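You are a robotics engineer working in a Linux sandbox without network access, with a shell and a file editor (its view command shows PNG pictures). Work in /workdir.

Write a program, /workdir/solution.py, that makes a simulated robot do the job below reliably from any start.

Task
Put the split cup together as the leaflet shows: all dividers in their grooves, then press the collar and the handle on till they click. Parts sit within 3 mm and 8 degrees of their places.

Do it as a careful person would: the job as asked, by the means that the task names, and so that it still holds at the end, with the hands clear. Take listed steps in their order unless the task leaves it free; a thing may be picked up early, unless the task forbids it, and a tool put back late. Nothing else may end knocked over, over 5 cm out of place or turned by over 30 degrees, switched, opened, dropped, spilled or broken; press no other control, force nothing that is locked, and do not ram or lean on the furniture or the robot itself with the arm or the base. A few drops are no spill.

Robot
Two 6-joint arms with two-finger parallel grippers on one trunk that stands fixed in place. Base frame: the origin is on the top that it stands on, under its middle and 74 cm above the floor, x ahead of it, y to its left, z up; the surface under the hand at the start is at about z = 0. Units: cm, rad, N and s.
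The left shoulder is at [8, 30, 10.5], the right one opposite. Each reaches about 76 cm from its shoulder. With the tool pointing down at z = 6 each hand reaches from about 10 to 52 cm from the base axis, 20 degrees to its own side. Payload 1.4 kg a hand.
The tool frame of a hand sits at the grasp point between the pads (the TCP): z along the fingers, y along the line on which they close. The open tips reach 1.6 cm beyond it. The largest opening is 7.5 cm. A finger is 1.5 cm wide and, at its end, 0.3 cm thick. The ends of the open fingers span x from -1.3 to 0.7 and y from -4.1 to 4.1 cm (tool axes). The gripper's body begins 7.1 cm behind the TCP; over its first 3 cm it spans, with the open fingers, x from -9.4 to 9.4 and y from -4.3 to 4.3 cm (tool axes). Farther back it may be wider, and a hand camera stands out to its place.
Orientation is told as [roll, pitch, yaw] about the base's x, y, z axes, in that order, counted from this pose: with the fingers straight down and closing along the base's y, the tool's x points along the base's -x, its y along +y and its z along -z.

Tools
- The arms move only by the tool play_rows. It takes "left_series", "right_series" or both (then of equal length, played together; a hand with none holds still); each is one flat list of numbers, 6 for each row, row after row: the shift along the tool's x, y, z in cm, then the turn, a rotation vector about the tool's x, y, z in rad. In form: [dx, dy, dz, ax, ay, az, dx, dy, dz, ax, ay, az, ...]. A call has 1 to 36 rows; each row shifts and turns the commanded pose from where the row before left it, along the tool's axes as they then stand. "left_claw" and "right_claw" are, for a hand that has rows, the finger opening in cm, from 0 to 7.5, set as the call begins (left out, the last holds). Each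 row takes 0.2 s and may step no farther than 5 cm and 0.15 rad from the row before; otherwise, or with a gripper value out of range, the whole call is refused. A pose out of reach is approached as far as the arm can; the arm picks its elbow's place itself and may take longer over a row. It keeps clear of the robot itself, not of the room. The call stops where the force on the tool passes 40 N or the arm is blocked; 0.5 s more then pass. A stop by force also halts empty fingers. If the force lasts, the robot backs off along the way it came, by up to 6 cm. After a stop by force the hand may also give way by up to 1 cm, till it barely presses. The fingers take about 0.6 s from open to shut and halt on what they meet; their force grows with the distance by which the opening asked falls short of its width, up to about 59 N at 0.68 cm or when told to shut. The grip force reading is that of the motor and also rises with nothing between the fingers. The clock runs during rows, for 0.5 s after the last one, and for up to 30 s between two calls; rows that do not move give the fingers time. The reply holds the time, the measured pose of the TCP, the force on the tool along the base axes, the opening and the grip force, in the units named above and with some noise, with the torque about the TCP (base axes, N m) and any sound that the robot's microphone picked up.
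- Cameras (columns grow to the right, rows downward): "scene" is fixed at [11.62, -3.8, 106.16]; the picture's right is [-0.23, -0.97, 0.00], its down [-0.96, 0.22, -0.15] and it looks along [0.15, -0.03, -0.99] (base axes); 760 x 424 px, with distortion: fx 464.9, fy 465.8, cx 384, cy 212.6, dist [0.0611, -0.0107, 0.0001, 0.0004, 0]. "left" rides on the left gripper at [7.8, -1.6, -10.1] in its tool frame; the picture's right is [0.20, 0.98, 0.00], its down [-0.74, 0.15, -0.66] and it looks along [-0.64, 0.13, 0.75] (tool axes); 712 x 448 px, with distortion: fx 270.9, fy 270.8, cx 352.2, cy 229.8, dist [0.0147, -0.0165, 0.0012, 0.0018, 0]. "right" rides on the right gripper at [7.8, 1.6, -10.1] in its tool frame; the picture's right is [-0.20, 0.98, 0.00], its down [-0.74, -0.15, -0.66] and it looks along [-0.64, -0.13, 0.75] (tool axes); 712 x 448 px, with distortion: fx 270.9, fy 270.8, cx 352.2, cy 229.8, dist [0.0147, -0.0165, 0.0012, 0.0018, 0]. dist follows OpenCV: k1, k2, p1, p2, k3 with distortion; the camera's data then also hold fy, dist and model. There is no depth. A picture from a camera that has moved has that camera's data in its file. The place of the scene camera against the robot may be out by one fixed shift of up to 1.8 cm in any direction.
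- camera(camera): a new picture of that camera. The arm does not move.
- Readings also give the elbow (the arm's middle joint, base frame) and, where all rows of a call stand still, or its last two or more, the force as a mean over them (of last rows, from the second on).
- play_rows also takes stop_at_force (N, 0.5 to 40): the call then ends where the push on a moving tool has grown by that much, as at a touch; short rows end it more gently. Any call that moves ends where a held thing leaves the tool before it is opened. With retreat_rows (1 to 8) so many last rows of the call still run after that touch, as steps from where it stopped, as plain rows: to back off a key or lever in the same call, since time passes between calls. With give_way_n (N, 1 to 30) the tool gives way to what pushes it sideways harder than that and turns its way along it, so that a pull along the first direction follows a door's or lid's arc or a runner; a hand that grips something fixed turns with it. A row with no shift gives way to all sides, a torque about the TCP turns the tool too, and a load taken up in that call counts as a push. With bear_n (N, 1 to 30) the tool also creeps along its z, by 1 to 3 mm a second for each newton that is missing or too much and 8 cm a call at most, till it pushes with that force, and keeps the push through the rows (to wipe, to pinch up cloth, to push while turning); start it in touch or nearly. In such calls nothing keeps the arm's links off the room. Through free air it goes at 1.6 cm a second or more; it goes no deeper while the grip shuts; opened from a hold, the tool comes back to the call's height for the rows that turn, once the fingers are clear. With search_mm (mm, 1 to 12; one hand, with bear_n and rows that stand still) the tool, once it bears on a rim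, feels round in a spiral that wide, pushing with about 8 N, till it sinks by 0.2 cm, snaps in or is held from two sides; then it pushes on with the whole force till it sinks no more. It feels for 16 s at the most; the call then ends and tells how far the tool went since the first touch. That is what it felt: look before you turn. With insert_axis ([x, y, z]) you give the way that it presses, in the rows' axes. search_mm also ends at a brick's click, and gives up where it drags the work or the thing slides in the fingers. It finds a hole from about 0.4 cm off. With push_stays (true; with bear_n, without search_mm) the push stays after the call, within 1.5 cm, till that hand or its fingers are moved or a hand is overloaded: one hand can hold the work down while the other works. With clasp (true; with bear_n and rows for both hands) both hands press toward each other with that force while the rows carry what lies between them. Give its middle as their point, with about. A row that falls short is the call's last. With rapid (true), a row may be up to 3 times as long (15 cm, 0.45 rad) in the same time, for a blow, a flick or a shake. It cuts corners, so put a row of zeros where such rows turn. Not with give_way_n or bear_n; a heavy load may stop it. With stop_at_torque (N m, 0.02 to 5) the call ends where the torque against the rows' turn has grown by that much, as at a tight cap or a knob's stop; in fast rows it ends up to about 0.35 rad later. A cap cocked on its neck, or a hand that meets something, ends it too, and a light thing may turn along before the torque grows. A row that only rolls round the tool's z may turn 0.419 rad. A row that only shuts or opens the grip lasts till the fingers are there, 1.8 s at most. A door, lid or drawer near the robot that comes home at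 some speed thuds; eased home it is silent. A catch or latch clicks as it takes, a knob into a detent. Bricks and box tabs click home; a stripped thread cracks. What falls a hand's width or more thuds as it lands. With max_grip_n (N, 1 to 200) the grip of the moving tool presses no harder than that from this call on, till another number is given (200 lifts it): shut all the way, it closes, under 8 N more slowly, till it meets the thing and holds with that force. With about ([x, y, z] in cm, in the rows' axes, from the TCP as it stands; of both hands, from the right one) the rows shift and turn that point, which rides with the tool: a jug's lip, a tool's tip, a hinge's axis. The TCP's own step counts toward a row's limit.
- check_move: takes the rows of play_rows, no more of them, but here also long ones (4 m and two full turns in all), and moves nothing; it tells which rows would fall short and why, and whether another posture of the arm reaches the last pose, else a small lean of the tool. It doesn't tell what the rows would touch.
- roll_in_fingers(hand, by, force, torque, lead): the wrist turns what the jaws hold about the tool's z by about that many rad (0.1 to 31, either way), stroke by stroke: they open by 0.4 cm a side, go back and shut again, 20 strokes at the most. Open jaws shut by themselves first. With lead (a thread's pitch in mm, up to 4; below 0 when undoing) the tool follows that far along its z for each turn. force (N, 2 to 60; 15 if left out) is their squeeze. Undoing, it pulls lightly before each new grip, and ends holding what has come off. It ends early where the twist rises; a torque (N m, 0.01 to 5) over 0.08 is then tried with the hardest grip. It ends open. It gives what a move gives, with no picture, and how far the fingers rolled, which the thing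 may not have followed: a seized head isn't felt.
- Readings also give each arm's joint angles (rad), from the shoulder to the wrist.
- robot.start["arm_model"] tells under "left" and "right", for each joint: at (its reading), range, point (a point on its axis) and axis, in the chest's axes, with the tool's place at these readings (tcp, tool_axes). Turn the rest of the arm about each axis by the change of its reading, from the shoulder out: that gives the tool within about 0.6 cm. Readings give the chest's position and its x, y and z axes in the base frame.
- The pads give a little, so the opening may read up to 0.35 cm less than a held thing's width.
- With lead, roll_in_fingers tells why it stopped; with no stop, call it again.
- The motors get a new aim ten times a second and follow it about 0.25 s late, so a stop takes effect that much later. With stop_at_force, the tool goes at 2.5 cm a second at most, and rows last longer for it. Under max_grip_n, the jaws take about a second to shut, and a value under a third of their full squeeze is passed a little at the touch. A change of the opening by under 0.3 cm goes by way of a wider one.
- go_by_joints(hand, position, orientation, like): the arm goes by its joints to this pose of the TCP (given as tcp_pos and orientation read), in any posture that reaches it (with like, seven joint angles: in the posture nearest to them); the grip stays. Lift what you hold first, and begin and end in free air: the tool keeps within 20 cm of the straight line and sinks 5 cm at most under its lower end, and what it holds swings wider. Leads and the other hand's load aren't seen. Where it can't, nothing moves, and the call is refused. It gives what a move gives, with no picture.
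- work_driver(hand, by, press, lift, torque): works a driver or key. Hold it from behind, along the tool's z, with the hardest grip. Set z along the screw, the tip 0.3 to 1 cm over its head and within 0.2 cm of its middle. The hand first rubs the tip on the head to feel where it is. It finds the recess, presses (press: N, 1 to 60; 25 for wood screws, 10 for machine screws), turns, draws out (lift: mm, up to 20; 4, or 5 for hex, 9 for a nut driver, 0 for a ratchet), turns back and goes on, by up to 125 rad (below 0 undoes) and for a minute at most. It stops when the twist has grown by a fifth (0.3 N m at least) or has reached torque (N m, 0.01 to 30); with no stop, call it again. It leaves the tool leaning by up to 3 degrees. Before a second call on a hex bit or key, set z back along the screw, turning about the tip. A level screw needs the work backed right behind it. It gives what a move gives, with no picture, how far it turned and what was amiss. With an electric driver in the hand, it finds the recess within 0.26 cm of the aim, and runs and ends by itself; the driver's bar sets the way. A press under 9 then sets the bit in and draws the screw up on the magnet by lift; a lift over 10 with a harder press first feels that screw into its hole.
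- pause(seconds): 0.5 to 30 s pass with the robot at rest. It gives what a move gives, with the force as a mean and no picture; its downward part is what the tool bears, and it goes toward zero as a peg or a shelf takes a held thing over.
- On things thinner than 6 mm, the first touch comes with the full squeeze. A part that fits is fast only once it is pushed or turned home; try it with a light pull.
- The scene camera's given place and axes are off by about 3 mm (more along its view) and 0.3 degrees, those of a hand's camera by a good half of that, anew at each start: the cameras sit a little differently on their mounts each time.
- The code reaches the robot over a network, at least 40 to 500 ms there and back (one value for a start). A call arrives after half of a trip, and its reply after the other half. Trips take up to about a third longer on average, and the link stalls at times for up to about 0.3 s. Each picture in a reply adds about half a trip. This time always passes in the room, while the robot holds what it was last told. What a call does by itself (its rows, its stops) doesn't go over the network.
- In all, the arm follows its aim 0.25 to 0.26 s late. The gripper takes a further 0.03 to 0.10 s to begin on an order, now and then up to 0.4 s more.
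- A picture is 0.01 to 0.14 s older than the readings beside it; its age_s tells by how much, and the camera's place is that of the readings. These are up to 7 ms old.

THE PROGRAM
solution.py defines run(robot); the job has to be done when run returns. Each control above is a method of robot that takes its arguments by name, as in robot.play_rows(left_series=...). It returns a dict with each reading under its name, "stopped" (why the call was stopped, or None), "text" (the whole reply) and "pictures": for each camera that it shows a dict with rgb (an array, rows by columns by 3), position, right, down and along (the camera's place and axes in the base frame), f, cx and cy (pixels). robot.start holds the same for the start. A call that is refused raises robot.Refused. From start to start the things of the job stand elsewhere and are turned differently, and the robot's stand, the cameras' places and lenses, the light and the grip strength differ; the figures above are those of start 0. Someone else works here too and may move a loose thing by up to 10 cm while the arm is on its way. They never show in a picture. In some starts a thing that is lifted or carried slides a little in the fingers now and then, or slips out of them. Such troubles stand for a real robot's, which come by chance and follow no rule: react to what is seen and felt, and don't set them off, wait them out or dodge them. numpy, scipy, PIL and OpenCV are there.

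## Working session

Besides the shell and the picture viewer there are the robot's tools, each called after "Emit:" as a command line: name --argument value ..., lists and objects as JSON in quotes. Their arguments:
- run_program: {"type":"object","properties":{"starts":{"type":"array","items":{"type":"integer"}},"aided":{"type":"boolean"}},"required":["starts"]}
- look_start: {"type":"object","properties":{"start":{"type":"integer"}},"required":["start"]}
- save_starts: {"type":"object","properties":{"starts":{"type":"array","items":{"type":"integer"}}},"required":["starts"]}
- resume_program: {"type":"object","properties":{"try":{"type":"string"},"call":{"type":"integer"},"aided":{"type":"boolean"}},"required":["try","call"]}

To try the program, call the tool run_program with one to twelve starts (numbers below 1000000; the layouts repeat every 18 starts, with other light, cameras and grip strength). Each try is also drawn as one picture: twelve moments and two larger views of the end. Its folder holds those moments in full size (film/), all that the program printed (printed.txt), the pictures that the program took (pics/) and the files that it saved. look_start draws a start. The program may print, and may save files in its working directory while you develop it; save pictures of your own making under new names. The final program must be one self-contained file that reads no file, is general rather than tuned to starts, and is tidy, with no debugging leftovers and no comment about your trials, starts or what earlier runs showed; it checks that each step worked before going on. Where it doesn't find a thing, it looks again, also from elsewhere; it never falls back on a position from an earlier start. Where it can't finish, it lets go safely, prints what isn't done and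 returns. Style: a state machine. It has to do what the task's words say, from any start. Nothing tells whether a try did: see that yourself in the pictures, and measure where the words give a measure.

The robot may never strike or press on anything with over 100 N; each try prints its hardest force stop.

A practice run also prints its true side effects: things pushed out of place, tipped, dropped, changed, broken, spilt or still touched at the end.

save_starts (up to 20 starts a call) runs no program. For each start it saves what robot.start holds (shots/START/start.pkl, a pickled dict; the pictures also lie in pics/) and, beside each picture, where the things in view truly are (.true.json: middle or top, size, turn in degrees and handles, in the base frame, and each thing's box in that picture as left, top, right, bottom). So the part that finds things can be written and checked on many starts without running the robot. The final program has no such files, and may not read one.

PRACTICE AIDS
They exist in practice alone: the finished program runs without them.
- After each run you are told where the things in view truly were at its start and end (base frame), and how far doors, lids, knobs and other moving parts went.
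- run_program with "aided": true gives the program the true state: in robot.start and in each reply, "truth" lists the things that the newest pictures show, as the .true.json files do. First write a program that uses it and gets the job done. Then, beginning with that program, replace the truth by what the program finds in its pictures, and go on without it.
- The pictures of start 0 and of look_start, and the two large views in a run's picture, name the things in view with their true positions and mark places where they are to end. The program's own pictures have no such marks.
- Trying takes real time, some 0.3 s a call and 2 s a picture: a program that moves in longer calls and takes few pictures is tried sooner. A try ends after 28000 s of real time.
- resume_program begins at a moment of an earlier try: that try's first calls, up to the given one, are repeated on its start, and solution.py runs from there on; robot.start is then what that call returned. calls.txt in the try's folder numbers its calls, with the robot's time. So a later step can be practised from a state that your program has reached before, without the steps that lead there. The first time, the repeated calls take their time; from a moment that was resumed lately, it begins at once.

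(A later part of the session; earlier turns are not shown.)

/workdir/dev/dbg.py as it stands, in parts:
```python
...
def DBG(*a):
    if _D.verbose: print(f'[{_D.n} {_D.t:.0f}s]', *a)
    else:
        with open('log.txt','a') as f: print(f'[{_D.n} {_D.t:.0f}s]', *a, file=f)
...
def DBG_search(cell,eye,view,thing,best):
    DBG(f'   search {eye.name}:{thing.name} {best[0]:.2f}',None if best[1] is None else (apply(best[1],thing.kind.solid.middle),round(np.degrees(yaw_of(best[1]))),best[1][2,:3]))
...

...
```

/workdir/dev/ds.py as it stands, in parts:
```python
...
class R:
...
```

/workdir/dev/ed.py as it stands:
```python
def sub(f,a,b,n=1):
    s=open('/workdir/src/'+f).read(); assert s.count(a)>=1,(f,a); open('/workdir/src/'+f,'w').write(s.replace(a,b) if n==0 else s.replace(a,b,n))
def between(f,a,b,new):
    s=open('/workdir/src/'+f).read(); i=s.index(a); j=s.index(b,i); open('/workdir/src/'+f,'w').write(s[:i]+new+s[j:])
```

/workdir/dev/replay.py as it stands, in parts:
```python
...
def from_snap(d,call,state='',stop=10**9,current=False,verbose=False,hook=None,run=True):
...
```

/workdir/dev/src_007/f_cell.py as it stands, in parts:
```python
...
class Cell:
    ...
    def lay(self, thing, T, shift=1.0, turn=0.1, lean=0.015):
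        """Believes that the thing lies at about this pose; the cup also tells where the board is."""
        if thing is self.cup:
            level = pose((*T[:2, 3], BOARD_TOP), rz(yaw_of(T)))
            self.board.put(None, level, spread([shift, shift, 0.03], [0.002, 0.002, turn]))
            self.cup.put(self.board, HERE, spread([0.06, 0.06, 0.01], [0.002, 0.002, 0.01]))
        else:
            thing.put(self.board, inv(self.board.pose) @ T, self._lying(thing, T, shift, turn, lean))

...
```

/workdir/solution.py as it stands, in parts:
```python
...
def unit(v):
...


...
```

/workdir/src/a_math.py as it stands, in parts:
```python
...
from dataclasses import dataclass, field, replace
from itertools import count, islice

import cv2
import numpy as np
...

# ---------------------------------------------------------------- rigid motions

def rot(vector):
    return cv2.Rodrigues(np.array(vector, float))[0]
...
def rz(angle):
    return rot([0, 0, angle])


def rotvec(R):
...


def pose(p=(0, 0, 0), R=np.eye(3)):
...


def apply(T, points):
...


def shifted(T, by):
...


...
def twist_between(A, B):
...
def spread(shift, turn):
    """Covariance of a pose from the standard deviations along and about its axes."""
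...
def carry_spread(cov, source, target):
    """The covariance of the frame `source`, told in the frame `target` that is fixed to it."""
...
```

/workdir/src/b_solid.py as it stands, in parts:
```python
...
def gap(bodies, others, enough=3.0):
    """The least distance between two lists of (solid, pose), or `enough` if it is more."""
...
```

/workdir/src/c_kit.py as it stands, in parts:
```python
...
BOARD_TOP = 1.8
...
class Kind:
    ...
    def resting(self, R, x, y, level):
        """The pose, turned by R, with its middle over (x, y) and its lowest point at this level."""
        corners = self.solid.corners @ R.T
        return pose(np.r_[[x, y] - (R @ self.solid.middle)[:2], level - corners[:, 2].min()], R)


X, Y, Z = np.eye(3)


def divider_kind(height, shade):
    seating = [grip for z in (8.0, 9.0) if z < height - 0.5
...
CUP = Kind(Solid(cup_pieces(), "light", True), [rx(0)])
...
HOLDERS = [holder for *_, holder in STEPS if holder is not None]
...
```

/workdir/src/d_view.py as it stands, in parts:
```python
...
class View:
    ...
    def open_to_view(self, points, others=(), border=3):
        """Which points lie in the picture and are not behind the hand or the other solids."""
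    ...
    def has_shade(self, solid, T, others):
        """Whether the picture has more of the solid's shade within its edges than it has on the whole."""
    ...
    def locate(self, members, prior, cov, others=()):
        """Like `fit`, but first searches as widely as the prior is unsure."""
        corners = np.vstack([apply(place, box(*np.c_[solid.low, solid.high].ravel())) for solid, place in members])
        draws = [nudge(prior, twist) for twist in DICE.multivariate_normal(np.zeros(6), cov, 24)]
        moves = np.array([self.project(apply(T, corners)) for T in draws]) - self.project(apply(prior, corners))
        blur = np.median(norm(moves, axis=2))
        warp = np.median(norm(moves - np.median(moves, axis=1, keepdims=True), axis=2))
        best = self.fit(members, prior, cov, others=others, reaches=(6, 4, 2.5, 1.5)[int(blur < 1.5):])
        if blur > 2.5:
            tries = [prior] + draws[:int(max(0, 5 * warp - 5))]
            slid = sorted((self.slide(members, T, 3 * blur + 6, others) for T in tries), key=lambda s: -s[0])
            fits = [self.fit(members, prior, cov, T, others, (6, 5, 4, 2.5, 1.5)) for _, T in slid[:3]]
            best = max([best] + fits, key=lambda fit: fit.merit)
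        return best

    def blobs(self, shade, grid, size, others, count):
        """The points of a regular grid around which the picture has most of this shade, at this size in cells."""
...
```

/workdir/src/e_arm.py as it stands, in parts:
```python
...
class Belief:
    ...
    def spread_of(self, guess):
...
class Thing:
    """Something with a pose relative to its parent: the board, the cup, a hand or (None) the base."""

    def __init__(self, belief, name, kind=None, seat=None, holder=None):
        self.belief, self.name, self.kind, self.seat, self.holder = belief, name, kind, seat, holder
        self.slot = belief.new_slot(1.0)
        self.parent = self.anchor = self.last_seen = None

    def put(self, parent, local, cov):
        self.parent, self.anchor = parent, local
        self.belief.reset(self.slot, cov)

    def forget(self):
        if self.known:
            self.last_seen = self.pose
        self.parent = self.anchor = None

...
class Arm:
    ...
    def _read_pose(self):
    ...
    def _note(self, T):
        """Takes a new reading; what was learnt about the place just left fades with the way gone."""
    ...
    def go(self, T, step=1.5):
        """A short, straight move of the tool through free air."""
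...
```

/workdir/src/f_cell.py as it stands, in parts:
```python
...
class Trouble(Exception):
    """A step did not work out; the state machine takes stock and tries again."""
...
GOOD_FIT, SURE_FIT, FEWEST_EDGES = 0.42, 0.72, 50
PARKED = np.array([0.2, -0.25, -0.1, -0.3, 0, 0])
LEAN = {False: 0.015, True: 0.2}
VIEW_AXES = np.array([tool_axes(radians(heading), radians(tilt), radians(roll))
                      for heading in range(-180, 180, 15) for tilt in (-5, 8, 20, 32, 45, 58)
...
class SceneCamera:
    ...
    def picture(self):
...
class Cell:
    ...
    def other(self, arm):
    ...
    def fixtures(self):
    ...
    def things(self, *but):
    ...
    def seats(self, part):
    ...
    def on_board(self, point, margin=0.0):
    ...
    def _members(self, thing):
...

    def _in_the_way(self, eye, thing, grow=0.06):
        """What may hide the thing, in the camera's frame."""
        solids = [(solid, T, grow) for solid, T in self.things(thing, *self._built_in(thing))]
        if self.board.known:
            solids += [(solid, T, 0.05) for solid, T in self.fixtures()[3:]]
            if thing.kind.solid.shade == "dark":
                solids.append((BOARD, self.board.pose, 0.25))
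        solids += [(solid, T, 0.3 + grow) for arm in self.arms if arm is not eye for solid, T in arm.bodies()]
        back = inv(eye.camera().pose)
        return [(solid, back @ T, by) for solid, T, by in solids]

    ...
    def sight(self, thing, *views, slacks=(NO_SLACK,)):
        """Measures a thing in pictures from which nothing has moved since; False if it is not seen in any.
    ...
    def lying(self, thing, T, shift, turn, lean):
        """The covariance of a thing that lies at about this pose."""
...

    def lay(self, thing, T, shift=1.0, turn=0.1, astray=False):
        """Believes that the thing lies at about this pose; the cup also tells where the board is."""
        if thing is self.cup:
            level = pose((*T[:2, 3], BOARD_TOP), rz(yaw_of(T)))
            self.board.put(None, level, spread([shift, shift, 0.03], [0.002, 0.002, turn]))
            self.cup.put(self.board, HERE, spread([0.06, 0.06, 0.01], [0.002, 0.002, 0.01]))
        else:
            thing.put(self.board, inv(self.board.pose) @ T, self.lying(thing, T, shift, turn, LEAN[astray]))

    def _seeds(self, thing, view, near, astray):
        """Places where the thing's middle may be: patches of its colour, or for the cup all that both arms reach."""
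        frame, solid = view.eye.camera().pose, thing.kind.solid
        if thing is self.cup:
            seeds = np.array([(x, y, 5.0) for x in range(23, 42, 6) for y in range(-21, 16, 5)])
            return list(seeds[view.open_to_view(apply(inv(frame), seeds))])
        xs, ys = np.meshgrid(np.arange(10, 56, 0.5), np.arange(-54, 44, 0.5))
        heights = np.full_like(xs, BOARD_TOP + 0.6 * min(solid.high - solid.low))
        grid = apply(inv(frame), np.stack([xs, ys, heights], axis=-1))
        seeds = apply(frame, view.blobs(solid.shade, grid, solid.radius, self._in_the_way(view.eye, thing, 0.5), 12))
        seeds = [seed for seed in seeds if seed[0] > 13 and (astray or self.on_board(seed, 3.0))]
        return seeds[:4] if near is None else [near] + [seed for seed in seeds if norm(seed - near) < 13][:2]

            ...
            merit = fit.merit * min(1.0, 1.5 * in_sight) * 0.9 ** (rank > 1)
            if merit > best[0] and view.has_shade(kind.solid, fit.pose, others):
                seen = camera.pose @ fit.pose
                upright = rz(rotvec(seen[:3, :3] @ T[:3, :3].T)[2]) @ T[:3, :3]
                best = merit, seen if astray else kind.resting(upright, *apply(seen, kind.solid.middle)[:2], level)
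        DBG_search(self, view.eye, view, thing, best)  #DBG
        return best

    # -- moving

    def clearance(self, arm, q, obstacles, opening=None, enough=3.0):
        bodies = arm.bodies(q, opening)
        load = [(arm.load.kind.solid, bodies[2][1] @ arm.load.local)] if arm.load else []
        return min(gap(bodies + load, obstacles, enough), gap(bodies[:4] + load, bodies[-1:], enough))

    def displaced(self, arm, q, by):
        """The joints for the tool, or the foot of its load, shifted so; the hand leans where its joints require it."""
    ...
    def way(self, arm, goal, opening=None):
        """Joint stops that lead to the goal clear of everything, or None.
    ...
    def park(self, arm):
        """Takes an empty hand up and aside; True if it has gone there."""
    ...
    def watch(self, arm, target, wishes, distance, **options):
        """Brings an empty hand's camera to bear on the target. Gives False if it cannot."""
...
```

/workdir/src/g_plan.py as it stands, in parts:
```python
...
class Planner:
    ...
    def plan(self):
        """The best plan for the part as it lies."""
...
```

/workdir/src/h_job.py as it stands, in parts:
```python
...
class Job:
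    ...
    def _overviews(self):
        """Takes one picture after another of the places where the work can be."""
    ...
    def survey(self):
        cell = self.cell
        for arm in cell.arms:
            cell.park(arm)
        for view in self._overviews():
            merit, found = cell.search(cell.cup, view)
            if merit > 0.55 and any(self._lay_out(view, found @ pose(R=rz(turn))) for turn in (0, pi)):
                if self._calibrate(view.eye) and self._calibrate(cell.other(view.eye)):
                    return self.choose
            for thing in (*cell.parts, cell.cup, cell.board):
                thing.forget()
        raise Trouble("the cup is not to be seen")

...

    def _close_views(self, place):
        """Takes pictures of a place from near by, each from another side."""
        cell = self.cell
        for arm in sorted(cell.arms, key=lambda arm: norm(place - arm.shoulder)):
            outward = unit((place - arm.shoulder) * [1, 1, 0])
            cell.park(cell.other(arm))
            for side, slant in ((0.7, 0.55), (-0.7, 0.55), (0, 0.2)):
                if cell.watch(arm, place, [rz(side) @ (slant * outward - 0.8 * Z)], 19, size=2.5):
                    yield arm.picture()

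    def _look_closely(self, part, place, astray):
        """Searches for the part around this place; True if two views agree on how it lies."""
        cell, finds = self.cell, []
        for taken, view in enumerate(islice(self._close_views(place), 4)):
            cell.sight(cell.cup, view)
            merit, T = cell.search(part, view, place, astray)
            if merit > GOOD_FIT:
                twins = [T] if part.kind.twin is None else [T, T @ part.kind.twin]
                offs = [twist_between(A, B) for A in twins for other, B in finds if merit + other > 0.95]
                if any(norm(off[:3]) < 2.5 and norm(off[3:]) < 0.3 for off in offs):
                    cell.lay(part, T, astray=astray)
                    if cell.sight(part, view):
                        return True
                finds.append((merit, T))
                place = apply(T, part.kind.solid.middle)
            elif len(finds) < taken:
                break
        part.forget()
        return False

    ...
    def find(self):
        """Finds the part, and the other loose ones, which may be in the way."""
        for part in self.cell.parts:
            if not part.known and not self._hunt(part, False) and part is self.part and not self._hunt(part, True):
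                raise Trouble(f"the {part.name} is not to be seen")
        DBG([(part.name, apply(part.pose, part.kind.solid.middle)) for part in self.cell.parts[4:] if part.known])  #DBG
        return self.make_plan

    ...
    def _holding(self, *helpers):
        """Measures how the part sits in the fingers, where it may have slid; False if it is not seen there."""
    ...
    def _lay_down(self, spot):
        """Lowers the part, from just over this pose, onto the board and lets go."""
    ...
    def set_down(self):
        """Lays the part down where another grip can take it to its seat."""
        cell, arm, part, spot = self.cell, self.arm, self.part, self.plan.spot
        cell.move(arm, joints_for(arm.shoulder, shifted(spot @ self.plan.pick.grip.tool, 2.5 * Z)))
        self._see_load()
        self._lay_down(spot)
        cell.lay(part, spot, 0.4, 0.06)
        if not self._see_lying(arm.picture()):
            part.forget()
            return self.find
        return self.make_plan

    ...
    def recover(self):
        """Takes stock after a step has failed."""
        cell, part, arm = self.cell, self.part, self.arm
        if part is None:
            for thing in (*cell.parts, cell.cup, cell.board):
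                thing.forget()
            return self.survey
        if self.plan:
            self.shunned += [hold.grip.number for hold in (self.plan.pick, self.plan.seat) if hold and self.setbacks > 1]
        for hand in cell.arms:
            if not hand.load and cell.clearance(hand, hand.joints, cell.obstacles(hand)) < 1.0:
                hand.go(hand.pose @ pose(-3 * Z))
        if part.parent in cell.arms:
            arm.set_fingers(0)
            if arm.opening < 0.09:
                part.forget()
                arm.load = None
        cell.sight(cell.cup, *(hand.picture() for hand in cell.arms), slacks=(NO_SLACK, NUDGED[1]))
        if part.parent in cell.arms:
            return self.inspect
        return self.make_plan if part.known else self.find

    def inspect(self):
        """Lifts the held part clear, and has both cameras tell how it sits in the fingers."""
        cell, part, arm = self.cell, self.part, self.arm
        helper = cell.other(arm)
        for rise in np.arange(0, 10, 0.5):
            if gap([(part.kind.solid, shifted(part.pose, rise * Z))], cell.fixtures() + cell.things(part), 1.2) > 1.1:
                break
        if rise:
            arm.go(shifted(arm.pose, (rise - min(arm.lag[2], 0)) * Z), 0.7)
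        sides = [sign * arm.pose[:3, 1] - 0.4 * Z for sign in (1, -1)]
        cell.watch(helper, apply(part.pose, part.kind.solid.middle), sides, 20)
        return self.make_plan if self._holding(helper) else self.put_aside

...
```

View /tmp/a.png

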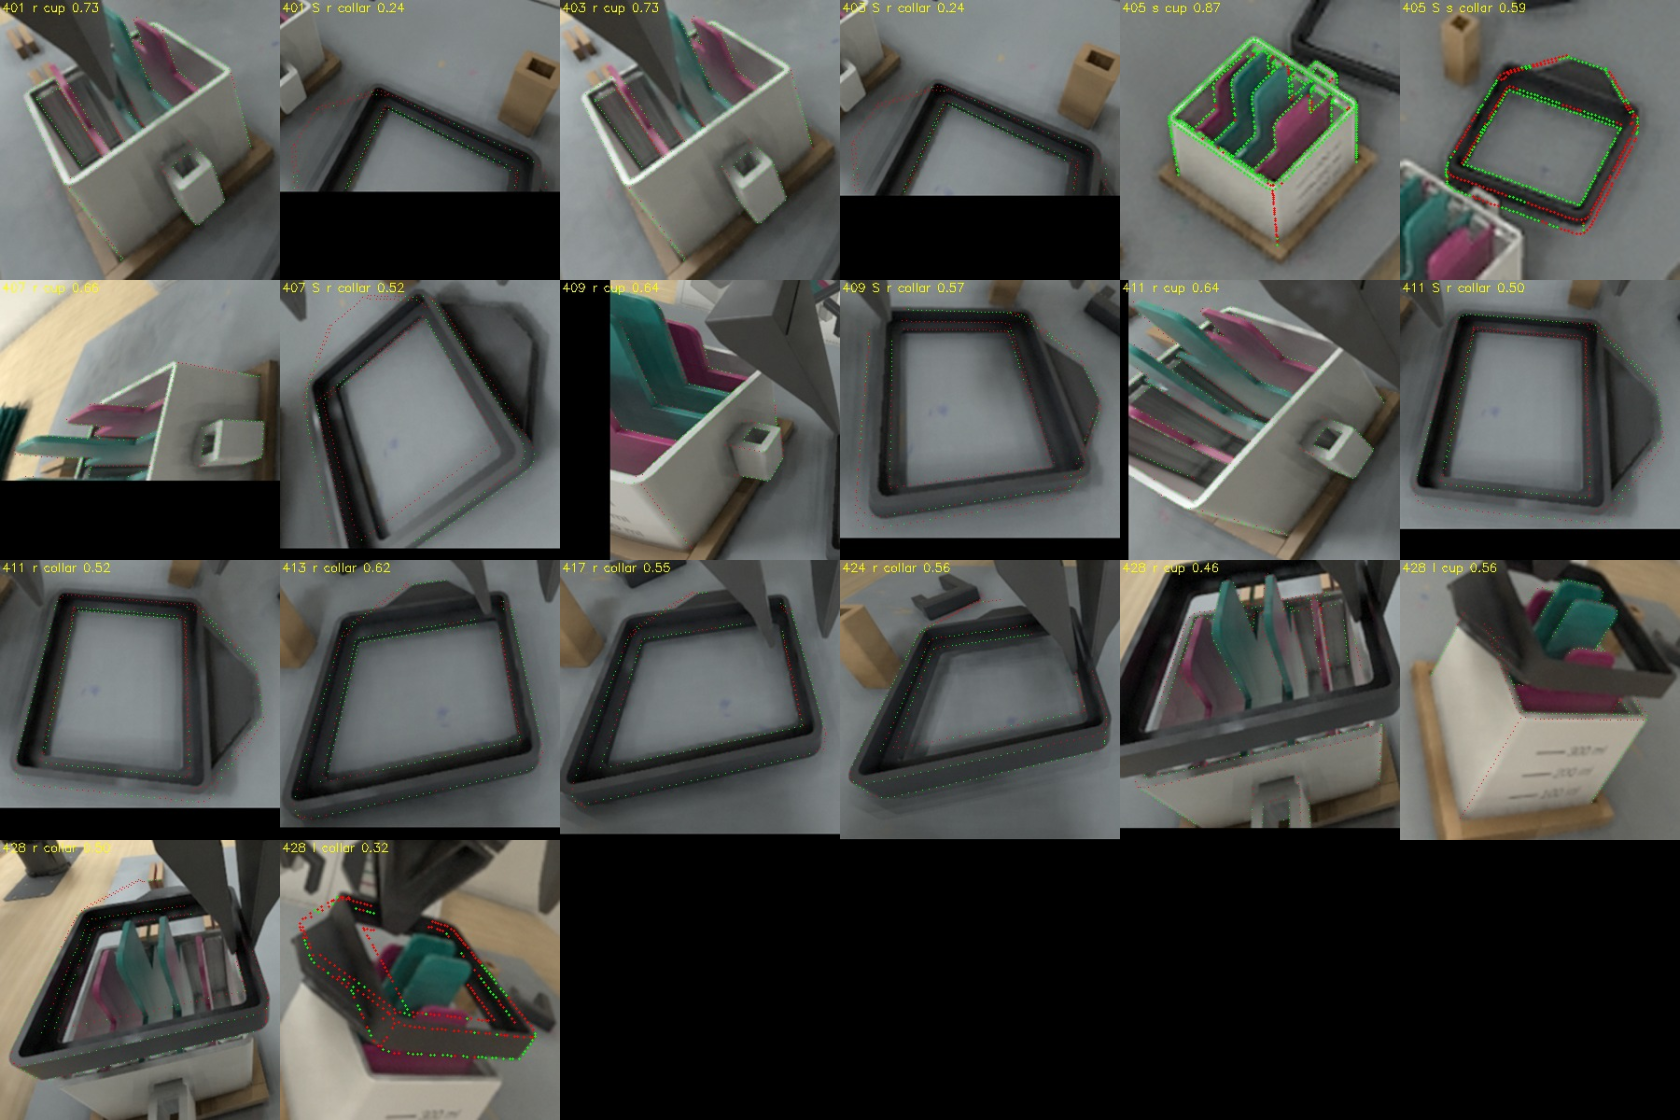

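```bash
cd /workdir/dev; cp -r ../src src_014; python3 - <<'E'
from ed import *
sub('e_arm.py','''    """Something with a pose relative to its parent: the board, the cup, a hand or (None) the base."""
''','''    """Something with a pose relative to its parent: the board, the cup, a hand or (None) the base.

    A thing that is `astray` may lie any way up, off the board, or lean on something.
    """
''')
sub('e_arm.py','''        self.parent = self.anchor = self.last_seen = None
''','''        self.parent = self.anchor = self.last_seen = None
        self.astray = False
''')
sub('f_cell.py','LEAN = {False: 0.015, True: 0.2}\n','FLAT, LEANING = 0.015, 0.25\n')
sub('f_cell.py','shift=1.0, turn=0.1, astray=False):','shift=1.0, turn=0.1, lean=FLAT):')
sub('f_cell.py','shift, turn, LEAN[astray]))','shift, turn, lean))')
between('f_cell.py','    def _seeds(','    # -- moving','''    def _seeds(self, thing, view, near):
        """Places where the thing's middle may be, each with the level that it would rest on.

        They are patches of its colour, or for the cup all that both arms reach.
        """
        frame, solid = view.eye.camera().pose, thing.kind.solid
        if thing is self.cup:
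            seeds = np.array([(x, y, 5.0) for x in range(23, 42, 6) for y in range(-21, 16, 5)])
            return [(seed, BOARD_TOP) for seed in seeds[view.open_to_view(apply(inv(frame), seeds))]]
        xs, ys = np.meshgrid(np.arange(10, 56, 0.5), np.arange(-54, 44, 0.5))
        heights = np.full_like(xs, BOARD_TOP + 0.6 * min(solid.high - solid.low))
        grid = apply(inv(frame), np.stack([xs, ys, heights], axis=-1))
        seeds = apply(frame, view.blobs(solid.shade, grid, solid.radius, self._in_the_way(view.eye, thing, 0.5), 12))
        seeds = [seed for seed in seeds if seed[0] > 13 and (thing.astray or self.on_board(seed, 3.0))]
        seeds = seeds[:4] if near is None else [near] + [seed for seed in seeds if norm(seed - near) < 13][:2]
        rim = apply(self.cup.pose, CUP.solid.high * Z)
        return [(seed, BOARD_TOP * self.on_board(seed)) for seed in seeds] + [(rim, rim[2])] * thing.astray

    def _candidates(self, thing, view, near):
        """Resting poses whose outlines suit the picture, the best first, each with the weight of such a rest."""
        kind, frame = thing.kind, view.eye.camera().pose
        back, members = inv(frame), self._members(thing)

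        def on_ray(T, point):
            """T, moved at its height till its middle is seen where this point is."""
            middle, eye = apply(T, kind.solid.middle), frame[:3, 3]
            return shifted(T, eye + (point - eye) * (middle[2] - eye[2]) / min(point[2] - eye[2], -1) - middle)

        def slide(weight, T, by):
            reach = by * view.focal[0] / max(apply(back @ T, kind.solid.middle)[2], 5)
            score, found = view.slide(members, back @ T, reach, scale=2 + int(reach > 40))
            return score * weight, weight, on_ray(T, apply(frame @ found, kind.solid.middle))

        slid = [slide(1.0, self.board.pose @ holder, 1.0) for holder in HOLDERS if thing.holder is not None]
        slid += [slide(1.0 if rank < 2 else 0.92, on_ray(kind.resting(rz(yaw) @ rest, 0, 0, level), seed), 2 + 0.25 * kind.solid.radius)
                 for seed, level in self._seeds(thing, view, near)
                 for rank, rest in enumerate(kind.rests[:None if thing.astray else kind.usual])
                 for yaw in np.arange(0, 2 * pi, pi / 12)]
        slid = [max((slide(weight, kind.turned(T, turn), 1.0) for turn in (-0.09, 0, 0.09)), key=lambda s: s[0])
                for _, weight, T in sorted(slid, key=lambda s: -s[0])[:40]]
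        return [(weight, T) for _, weight, T in sorted(slid, key=lambda s: -s[0])]

    def search(self, thing, view, near=None):
        """Searches the picture, or its part near a place, for a loose thing.

        Gives the merit, the pose, and by how much the thing may lean there.
        """
        thing.forget()
        kind, camera, others = thing.kind, view.eye.camera(), self._in_the_way(view.eye, thing)
        taken = self.things() + self.fixtures()[3:] * self.board.known
        candidates = self._candidates(thing, view, near)
        flat = ((weight, T, FLAT) for weight, T in candidates if gap([(kind.solid, T)], taken, 0.0) > -0.35)
        leaning = [(0.88 * weight, T, LEANING) for weight, T in candidates[:8 * thing.astray]]
        best = 0.0, None, FLAT
        for weight, T, lean in [*islice(flat, 8), *leaning]:
            cov = self.lying(thing, T, 0.6, 0.12, lean) + carry_spread(self.belief.spread_of(camera), camera.pose, T)
            fit = view.locate(self._members(thing), inv(camera.pose) @ T, cov, others)
            in_sight = view.open_to_view(apply(fit.pose, kind.solid.points), others).mean()
            merit, seen = weight * fit.merit * min(1.0, 1.5 * in_sight), camera.pose @ fit.pose
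            if merit > best[0] and view.has_shade(kind.solid, fit.pose, others):
                level = kind.turned(T, rotvec(seen[:3, :3] @ T[:3, :3].T)[2])
                level[:2, 3] += (apply(seen, kind.solid.middle) - apply(T, kind.solid.middle))[:2]
                best = merit, level if lean == FLAT else seen, lean
        DBG_search(self, view.eye, view, thing, best)  #DBG
        return best

''')
E
grep -n "if thing is self.cup:" -A2 src_014/f_cell.py | sed -n 1,20p
```

```text
160:        if thing is self.cup:
161-            level = pose((*T[:2, 3], BOARD_TOP), rz(yaw_of(T)))
162-            self.board.put(None, level, spread([shift, shift, 0.03], [0.002, 0.002, turn]))
--
170:        if thing is self.cup:
171-            seeds = np.array([(x, y, 5.0) for x in range(23, 42, 6) for y in range(-21, 16, 5)])
172-            return list(seeds[view.open_to_view(apply(inv(frame), seeds))])
--
205:        if thing is self.cup:
206-            members += [(part.kind.solid, part.holder) for part in self.parts if part.holder is not None]
207-        slid = [max((slide(rank, level, kind.resting(rz(turn) @ T[:3, :3], *apply(T, kind.solid.middle)[:2], level), 1.0)
```

```bash
cd /workdir/dev; python3 - <<'E'
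from ed import *
sub('c_kit.py','''level - corners[:, 2].min()], R)
''','''level - corners[:, 2].min()], R)

    def turned(self, T, angle):
        """The pose, turned about the vertical through its middle."""
        middle = pose(apply(T, self.solid.middle))
        return middle @ pose(R=rz(angle)) @ inv(middle) @ T
''')
sub('f_cell.py','''    def _in_the_way(''','''    def _landmarks(self, thing):
        """What a search goes by: for the cup, also the dividers in their holders."""
        standing = [part for part in self.parts if thing is self.cup and part.holder is not None]
        return self._members(thing) + [(part.kind.solid, part.holder) for part in standing]

    def _in_the_way(''')
sub('f_cell.py','''        back, members = inv(frame), self._members(thing)

        def on_ray''','''        back = inv(frame)

        def on_ray''')
sub('f_cell.py','def slide(weight, T, by):','def slide(weight, T, by, members=self._members(thing)):')
sub('f_cell.py','''        slid = [max((slide(weight, kind.turned(T, turn), 1.0) for turn in (-0.09, 0, 0.09)), key=lambda s: s[0])
''','''        slid = [max((slide(weight, kind.turned(T, turn), 1.0, self._landmarks(thing)) for turn in (-0.09, 0, 0.09)), key=first)
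''')
sub('f_cell.py','sorted(slid, key=lambda s: -s[0])[:40]]','sorted(slid, key=first, reverse=True)[:40]]')
sub('f_cell.py','in sorted(slid, key=lambda s: -s[0])]','in sorted(slid, key=first, reverse=True)]')
sub('d_view.py','for T in tries), key=lambda s: -s[0])','for T in tries), key=first, reverse=True)')
sub('a_math.py','from itertools import count, islice\n','from itertools import count, islice\nfrom operator import itemgetter\n')
sub('a_math.py','''

# ---------------------------------------------------------------- rigid''','''
first = itemgetter(0)


# ---------------------------------------------------------------- rigid''')
sub('f_cell.py','view.locate(self._members(thing), inv(camera.pose) @ T, cov, others)','view.locate(self._landmarks(thing), inv(camera.pose) @ T, cov, others)')
sub('f_cell.py','''                level = kind.turned(T, rotvec(seen[:3, :3] @ T[:3, :3].T)[2])
                level[:2, 3] += (apply(seen, kind.solid.middle) - apply(T, kind.solid.middle))[:2]
                best = merit, level if lean == FLAT else seen, lean
''','''                moved = apply(seen, kind.solid.middle) - apply(T, kind.solid.middle)
                resting = shifted(kind.turned(T, rotvec(seen[:3, :3] @ T[:3, :3].T)[2]), moved * [1, 1, 0])
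                best = merit, resting if lean == FLAT else seen, lean
''')
sub('h_job.py','merit, found = cell.search(cell.cup, view)','merit, found, _ = cell.search(cell.cup, view)')
between('h_job.py','    def _look_closely','        DBG([(part.name','''    def _look_closely(self, part, place):
        """Searches for the part around this place; True if two views agree on how it lies."""
        cell, finds = self.cell, []
        for taken, view in enumerate(islice(self._close_views(place), 4)):
            cell.sight(cell.cup, view)
            merit, T, lean = cell.search(part, view, place)
            if merit > GOOD_FIT:
                twins = [T] if part.kind.twin is None else [T, T @ part.kind.twin]
                offs = [twist_between(A, B) for A in twins for other, B in finds if merit + other > 0.95]
                if any(norm(off[:3]) < 2.5 and norm(off[3:]) < 0.3 for off in offs):
                    cell.lay(part, T, lean=lean)
                    if cell.sight(part, view):
                        return True
                finds.append((merit, T))
                place = apply(T, part.kind.solid.middle)
            elif len(finds) < taken:
                break
        part.forget()
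        return False

    def _hunt(self, part):
        """Looks for a part where it was last, then in one picture after another; True if it is found."""
        cell, tried = self.cell, []

        def pictures():
            for arm in cell.arms:
                cell.park(arm)
            yield cell.scene.picture()
            yield from self._overviews()

        if part.last_seen is not None:
            x, y, _ = apply(part.last_seen, part.kind.solid.middle)
            if self._look_closely(part, np.array([x, y, BOARD_TOP + 1])):
                return True
        for view in pictures():
            cell.sight(cell.cup, view)
            merit, T, _ = cell.search(part, view)
            if merit > 0.4:
                place = apply(T, part.kind.solid.middle)
                if all(norm(place - other) > 3 or merit > before + 0.08 for before, other in tried):
                    if self._look_closely(part, place):
                        return True
                    tried.append((merit, place))
        return False

    def find(self):
        """Finds the part, and the other loose ones, which may be in the way."""
        for part in self.cell.parts:
            if not part.known and not self._hunt(part) and part is self.part:
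                part.astray = True
                raise Trouble(f"the {part.name} is not to be seen")
''')
sub('h_job.py','''                self._lay_down(spot)
                part.forget()
                return self.find''','''                self._lay_down(spot)
                part.forget(astray=True)
                return self.find''')
sub('h_job.py','''                part.astray = True
                raise''','''                part.forget(astray=True)
                raise''')
sub('h_job.py','''                part.forget()
                raise Trouble(f"the {part.name} is not at its seat")''','''                part.forget(astray=True)
                raise Trouble(f"the {part.name} is not at its seat")''')
sub('e_arm.py','''    def forget(self):
        if self.known:
            self.last_seen = self.pose
        self.parent = self.anchor = None''','''    def forget(self, astray=False):
        if self.known:
            self.last_seen = self.pose
        self.parent = self.anchor = None
        self.astray |= astray''')
sub('h_job.py','''            if arm.opening < 0.09:
                part.forget()
                arm.load = None
''','''            if arm.opening < 0.09:
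                arm.load = None
                return self.lost
''')
sub('h_job.py','''    def inspect(self):''','''    def lost(self):
        """The part has slipped out of the fingers; over the cup it may have fallen into its place."""
        cell, part, arm = self.cell, self.part, self.arm
        seat = min(cell.seats(part), key=lambda T: norm(twist_between(T, part.pose)[3:]))
        off = twist_between(seat, part.pose)
        part.forget(astray=True)
        arm.go(shifted(arm.pose, 2 * Z))
        if self.plan.seat is None or norm(off[:2]) > 1.5 or norm(off[3:]) > 0.3:
            return self.find
        part.put(cell.cup, inv(cell.cup.pose) @ seat, spread(0.2, 0.03))
        return self.check

    def inspect(self):''')
sub('h_job.py','''        return self.make_plan if self._holding(helper) else self.put_aside''','''        return self.make_plan if self._holding(helper) and self.setbacks % 3 else self.put_aside''')
sub('h_job.py','''        """Lifts the held part clear, and has both cameras tell how it sits in the fingers."""''','''        """Lifts the held part clear, and has both cameras tell how it sits in the fingers.

        After every third setback it is laid down to be found afresh.
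        """''')
E
grep -n "first\b" ../src/*.py | grep -v '"""\|#' | cut -c1-140; cat ds.py; cat ev; cat replay.py
```

```text
../src/a_math.py:18:first = itemgetter(0)
../src/b_solid.py:41:        rows, first = [], 0
../src/b_solid.py:49:                        rows += [(first + i, first + j, (k + 0.5) / count, *na, *nb) for k in range(count)]
../src/b_solid.py:50:            first += len(hull.points)
../src/c_kit.py:78:    `rests` are the ways it can lie (the first `usual` of them when laid out by hand),
../src/c_kit.py:154:    ("first tall divider", TALL, pose((0, 0.5 * GROOVE_PITCH, 0.4)), pose((-14, -3, 0))),
../src/c_kit.py:156:    ("first short divider", SHORT, pose((0, 1.5 * GROOVE_PITCH, 0.4)), pose((-14, 4, 0))),
../src/d_view.py:195:            slid = sorted((self.slide(members, T, 3 * blur + 6, others) for T in tries), key=first, reverse=True)
../src/e_arm.py:272:        for first in range(0, len(aims), 36):
../src/e_arm.py:273:            chunk = aims[first:first + 36]
../src/f_cell.py:210:        slid = [max((slide(weight, kind.turned(T, turn), 1.0, self._landmarks(thing)) for turn in (-0.09, 0, 0.09)), ke
../src/f_cell.py:211:                for _, weight, T in sorted(slid, key=first, reverse=True)[:40]]
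../src/f_cell.py:212:        return [(weight, T) for _, weight, T in sorted(slid, key=first, reverse=True)]
# builds a test set for the search: ds.py run...
import sys,pickle,os,time,glob; sys.path.insert(0,'/workdir/dev'); from build import source
exec(source()); _D.verbose=False; _D.save=False
DBG_fit=DBG_search=lambda *a:None
def dec(r):
    r=dict(r)
    if r.get('pictures'): r['pictures']={c:dict(p,rgb=cv2.imdecode(p['png'],1)) for c,p in r['pictures'].items()}
    return r
class R:
    def camera(s,camera): return s.next
def true_pose(part,x,off):
    c=np.array(x['centre'])+off
    if part.kind is COLLAR: return COLLAR.resting(rz(radians(x['yaw'])),*c[:2],1.8)
    return HANDLE.resting(rz(radians(x['yaw']))@HANDLE.rests[0 if x['tilt']==90 else 2],*c[:2],1.8)
def cases(run,last=10**9):
    """yields cell, eye, view, call, truth"""
    st,log=pickle.load(open(f'/workdir/runs/{run}/calls.pkl','rb')); r=R(); r.start=dec(st); c=Cell(r)
    s=int(run.split('start')[1])%18; import json
    tr={x['name']:x for x in json.load(open(f'/workdir/shots/{s}/pics/000_scene.true.json'))['things']}
    c.lay(c.cup,pose(np.array(tr['split cup']['centre'])+[0,1.1,0],rz(-pi/2)),0.1,0.003)
    for p in c.parts[:4]: p.put(c.board,p.holder,spread([0.15, 0.05, 0.03], [0.02, 0.005, 0.015]))
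    for i,(n,k,rep) in enumerate(log[:last]):
        if n=='play_rows':
            if k.get('left_claw')==0 or k.get('right_claw')==0: return
            for a in c.arms: a.reply=rep; a.opening=rep[a.name+'_opening']; a._note(a._read_pose())
        elif n=='camera':
            r.next=dec(rep); eye=getattr(c,k['camera']); v=eye.picture()
            for p in c.parts[4:]: p.forget()
            for t in (c.cup,*c.parts[:4]): c.sight(eye,v,t)
            yield c,eye,v,i+1,tr
def evaluate(runs,which=(4,5),quiet=False):
    res=[]
    for run in runs:
        for c,eye,v,n,tr in cases(run):
            if n<12: continue
            for k in which:
                p=c.parts[k]; T=true_pose(p,tr[('spout collar','cup handle')[k-4]],0); cam=inv(eye.camera().pose)
                if k==5: c.lay(c.parts[4],true_pose(c.parts[4],tr['spout collar'],0))
                vis=v.open_to_view(apply(cam@T,p.kind.solid.points),c._in_the_way(eye,p)).mean(); dist=norm((cam@T)[:3,3])
                t=time.process_time(); m,F=c.search(eye,v,p); t=time.process_time()-t
                e=twist_between(T,F) if F is not None else np.ones(6)*9; ok=norm(e[:3])<1.3 and norm(e[3:])<.2
                res.append((run,n,k,vis,dist,m,ok))
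                if not quiet and (vis>.5 or m>.35): print(run[9:],n,eye.name[0],p.name,f'vis {vis:.2f} d {dist:.0f} merit {m:.2f}','OK ' if ok else 'BAD',e[:3].round(1),round(np.degrees(norm(e[3:]))),f'{t:.1f}s',flush=True)
    return res
def summary(res):
    for k in (4,5):
        r=[x for x in res if x[2]==k]
        if r: print(k,'visible',sum(x[3]>.6 for x in r),'found',sum(x[6] for x in r if x[3]>.6),'\n  true',np.sort([x[5] for x in r if x[6]]),'\n  false',np.sort([x[5] for x in r if not x[6]])[::-1][:12])
if __name__=='__main__': summary(evaluate(sys.argv[2:],quiet=sys.argv[1]=='q'))
(python3 ds.py ${1:-q} 010_start20 010_start24 007_start2 007_start17 > /tmp/o1 2>&1 &  python3 ds.py ${1:-q} 010_start29 010_start35 007_start7 007_start15 > /tmp/o2 2>&1; wait); cat /tmp/o1 /tmp/o2
import sys,pickle,os,time; sys.path.insert(0,'/workdir/dev'); from build import source
import cv2
class End(BaseException): pass
class Replay:
    class Refused(Exception): pass
    def __init__(s,d,stop=10**9):
        s.start,s.log=pickle.load(open(d+'/calls.pkl','rb')); s.i=0; s.stop=stop
        s.start=s.dec(s.start)
    def dec(s,r):
        r=dict(r)
        if r.get('pictures'): r['pictures']={c:dict(p,rgb=cv2.imdecode(p['png'],1)) for c,p in r['pictures'].items()}
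        return r
    def __getattr__(s,name):
        def call(**k):
            if s.i>=min(len(s.log),s.stop): raise End('end')
            n,a,r=s.log[s.i]
            if n!=name or a.get('camera')!=k.get('camera') or (('left_series' in a)!=('left_series' in k)): raise End(f'diverged at {s.i}: {n} {list(a)} vs {name} {list(k)}')
            s.i+=1; return s.dec(r)
        return call
def replay(d,stop=10**9,current=False,verbose=False):
    """gives (globals, job) after replaying; with the run's own code unless current"""
    d=os.path.abspath(d); G={'__name__':'builtins'}; exec(compile(source() if current else open(d+'/solution.py').read(),'sol','exec'),G)
    os.makedirs('/tmp/w',exist_ok=True); os.chdir('/tmp/w'); os.system('rm -rf fits log.txt'); G['_D'].save=False; G['_D'].verbose=verbose
    job=G['Job'](G['DBG_Robot'](Replay(d,stop)))
    try: job.run(job.survey)
    except End as e: print('replay:',e)
    G['_D'].verbose=True
    return G,job
def from_snap(d,call,state='',stop=10**9,current=False,verbose=False,hook=None,run=True):
    import glob
    d=os.path.abspath(d); G={'__name__':'builtins'}; exec(compile(source() if current else open(d+'/solution.py').read(),'sol','exec'),G)
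    os.makedirs('/tmp/w',exist_ok=True); os.chdir('/tmp/w'); os.system('rm -rf fits log.txt'); G['_D'].save=False; G['_D'].verbose=verbose
    if hook: hook(G)
    R=Replay(d,stop); f=sorted(glob.glob(f'{d}/snaps/{call:04d}_{state}*.pkl'))[-1]
    first=int(open(d+'/log.txt').readline()[1:].split()[0]); R.i=call-first; R.stop=stop-first
    job,st=G['DBG_restore'](G['DBG_Robot'](R),open(f,'rb').read())
    if current:
        for a in job.cell.arms:
            if not hasattr(a,'mean_mount'): a.mean_mount=a.mount; a.pictures=0
    if run:
        try: job.run(st)
        except End as e: print('replay:',e)
    G['_D'].verbose=True
    return G,job
```

```bash
cd /workdir/dev; sed -i 's/key=first/key=by_score/g; s/^first = itemgetter(0)/by_score = itemgetter(0)/' ../src/*.py
sed -i 's/c.sight(eye,v,t)/c.sight(t,v)/; s/m,F=c.search(eye,v,p)/m,F,_=c.search(p,v)/; s/^DBG_fit=DBG_search=/DBG_fit=DBG_search=_DBG_fit=/' ds.py
cat > fl.py <<'E'
from replay import *
import numpy as np
def hook(G): G['Thing'].astray=False
d='/workdir/runs/014_start50'
G,job=from_snap(d,399,'find',current=True,hook=hook,run=False); c=job.cell; R=job.robot.r; part=c.parts[4]; part.astray=True
for i in range(399,418):
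    n,k,rep=R.log[i]; R.i=i
    if n=='play_rows':
        for a in c.arms: a.reply=rep; a.opening=rep[a.name+'_opening']; a._note(a._read_pose())
    else:
        v=getattr(c,k['camera']).picture(); c.sight(c.cup,v); t=time.time(); m,T,lean=c.search(part,v); print(i+1,round(m,2),lean,round(time.time()-t,1))
        if i>=410:
            c.lay(part,T,lean=lean); t=time.time(); p=G['Planner'](c,part).plan(); G['DBG_plan'](p); print(time.time()-t); break
E
python3 fl.py 2>&1 | grep -v "cup  "; timeout 500 bash ev
```

```text
[400 0s]    search right:collar 0.35 (array([ 29.55, -21.09,   2.57]), -75, array([-0.03,  0.  , -1.  ]))
401 0.35 0.015 9.9
[401 0s]    search right:collar 0.36 (array([ 29.54, -21.08,   2.57]), -75, array([-0.03,  0.  , -1.  ]))
403 0.36 0.015 6.9
[402 0s]    search scene:collar 0.72 (array([ 30.41, -23.61,   2.57]), 104, array([-0.03,  0.  , -1.  ]))
405 0.72 0.015 7.3
[403 0s]    search right:collar 0.71 (array([41.72, 52.56,  0.77]), -91, array([-0.03,  0.  , -1.  ]))
407 0.71 0.015 7.9
[404 0s]    search right:collar 0.75 (array([ 30.25, -23.59,   2.57]), 103, array([-0.03,  0.  , -1.  ]))
409 0.75 0.015 7.3
[405 0s]    search right:collar 0.64 (array([ 30.22, -23.62,   2.57]), 103, array([-0.03,  0.  , -1.  ]))
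411 0.64 0.015 8.0
[405 0s] PLAN right w0.3 at[-0.1  4.7 -0.8] z[-0.1  0.2 -1. ] x[ 0.2 -0.9 -0.2] room0.34 c0.4 | seat left w0.87 at[-1.7 -4.4  2.2] z[-0.  -0.3 -0.9] x[ 0.   0.9 -0.3] room0.23 c1.0 | meet [44.  8. 19.] | spot None
1.8089923858642578
4 visible 14 found 13 
  true [0.19 0.38 0.4  0.41 0.44 0.51 0.53 0.55 0.57 0.57 0.58 0.59 0.59 0.65 0.65 0.65 0.66 0.66 0.66 0.67 0.67 0.69 0.7  0.71 0.72 0.72] 
  false [0.57 0.34 0.29 0.28 0.27 0.27 0.26 0.25 0.25 0.25 0.25 0.15]
5 visible 15 found 15 
  true [0.38 0.52 0.54 0.55 0.58 0.67 0.69 0.69 0.69 0.7  0.74 0.74 0.74 0.75 0.75 0.77 0.77 0.79 0.8  0.83] 
  false [0.5  0.46 0.44 0.41 0.4  0.39 0.38 0.38 0.36 0.35 0.32 0.31]
4 visible 14 found 14 
  true [0.1  0.24 0.32 0.41 0.44 0.45 0.45 0.49 0.51 0.52 0.53 0.54 0.56 0.57 0.57 0.59 0.59 0.6  0.6  0.61 0.67 0.68 0.68 0.69 0.71 0.73 0.75 0.78 0.81] 
  false [0.31 0.27 0.27 0.26 0.25 0.25 0.24 0.24 0.24 0.24 0.23 0.23]
5 visible 18 found 18 
  true [0.34 0.38 0.48 0.5  0.56 0.57 0.59 0.65 0.65 0.65 0.66 0.66 0.68 0.68 0.71 0.72 0.72 0.72 0.75 0.77 0.78 0.78 0.79 0.8  0.83 0.83 0.84] 
  false [0.66 0.66 0.56 0.54 0.5  0.49 0.49 0.47 0.44 0.44 0.44 0.42]
```

```bash
cd /workdir/dev; python3 - <<'E'
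from ed import *
sub('f_cell.py','''        seeds = [seed for seed in seeds if seed[0] > 13 and (thing.astray or self.on_board(seed, 3.0))]
''','''        seeds = [seed for seed in seeds if seed[0] > 13 and (thing.astray or self.on_board(seed, 3.0))
                 and (view.eye is self.scene or norm(seed - frame[:3, 3]) < 45)]
''')
between('h_job.py','    def _close_views','    def _look_closely','''    def _close_views(self, place):
        """Takes pictures of a place from near by, each from another side."""
        cell, standpoints = self.cell, []
        for arm in sorted(cell.arms, key=lambda arm: norm(place - arm.shoulder)):
            outward = unit((place - arm.shoulder) * [1, 1, 0])
            cell.park(cell.other(arm))
            for side, slant in ((0.7, 0.55), (-0.7, 0.55), (0, 0.2)):
                if cell.watch(arm, place, [rz(side) @ (slant * outward - 0.8 * Z)], 19, size=2.5):
                    standpoints.append(arm.camera().pose[:3, 3])
                    if all(norm(standpoints[-1] - earlier) > 2.5 for earlier in standpoints[:-1]):
                        yield arm.picture()

''')
E
python3 build.py final; python3 names.py ../solution.py | grep -v "unused local"; python3 build.py
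```

```text
2019 lines
unused globals ['HOLDER', '_', 'run', 'tool_axes']
unused methods []
unused attrs set()
2172 lines
```

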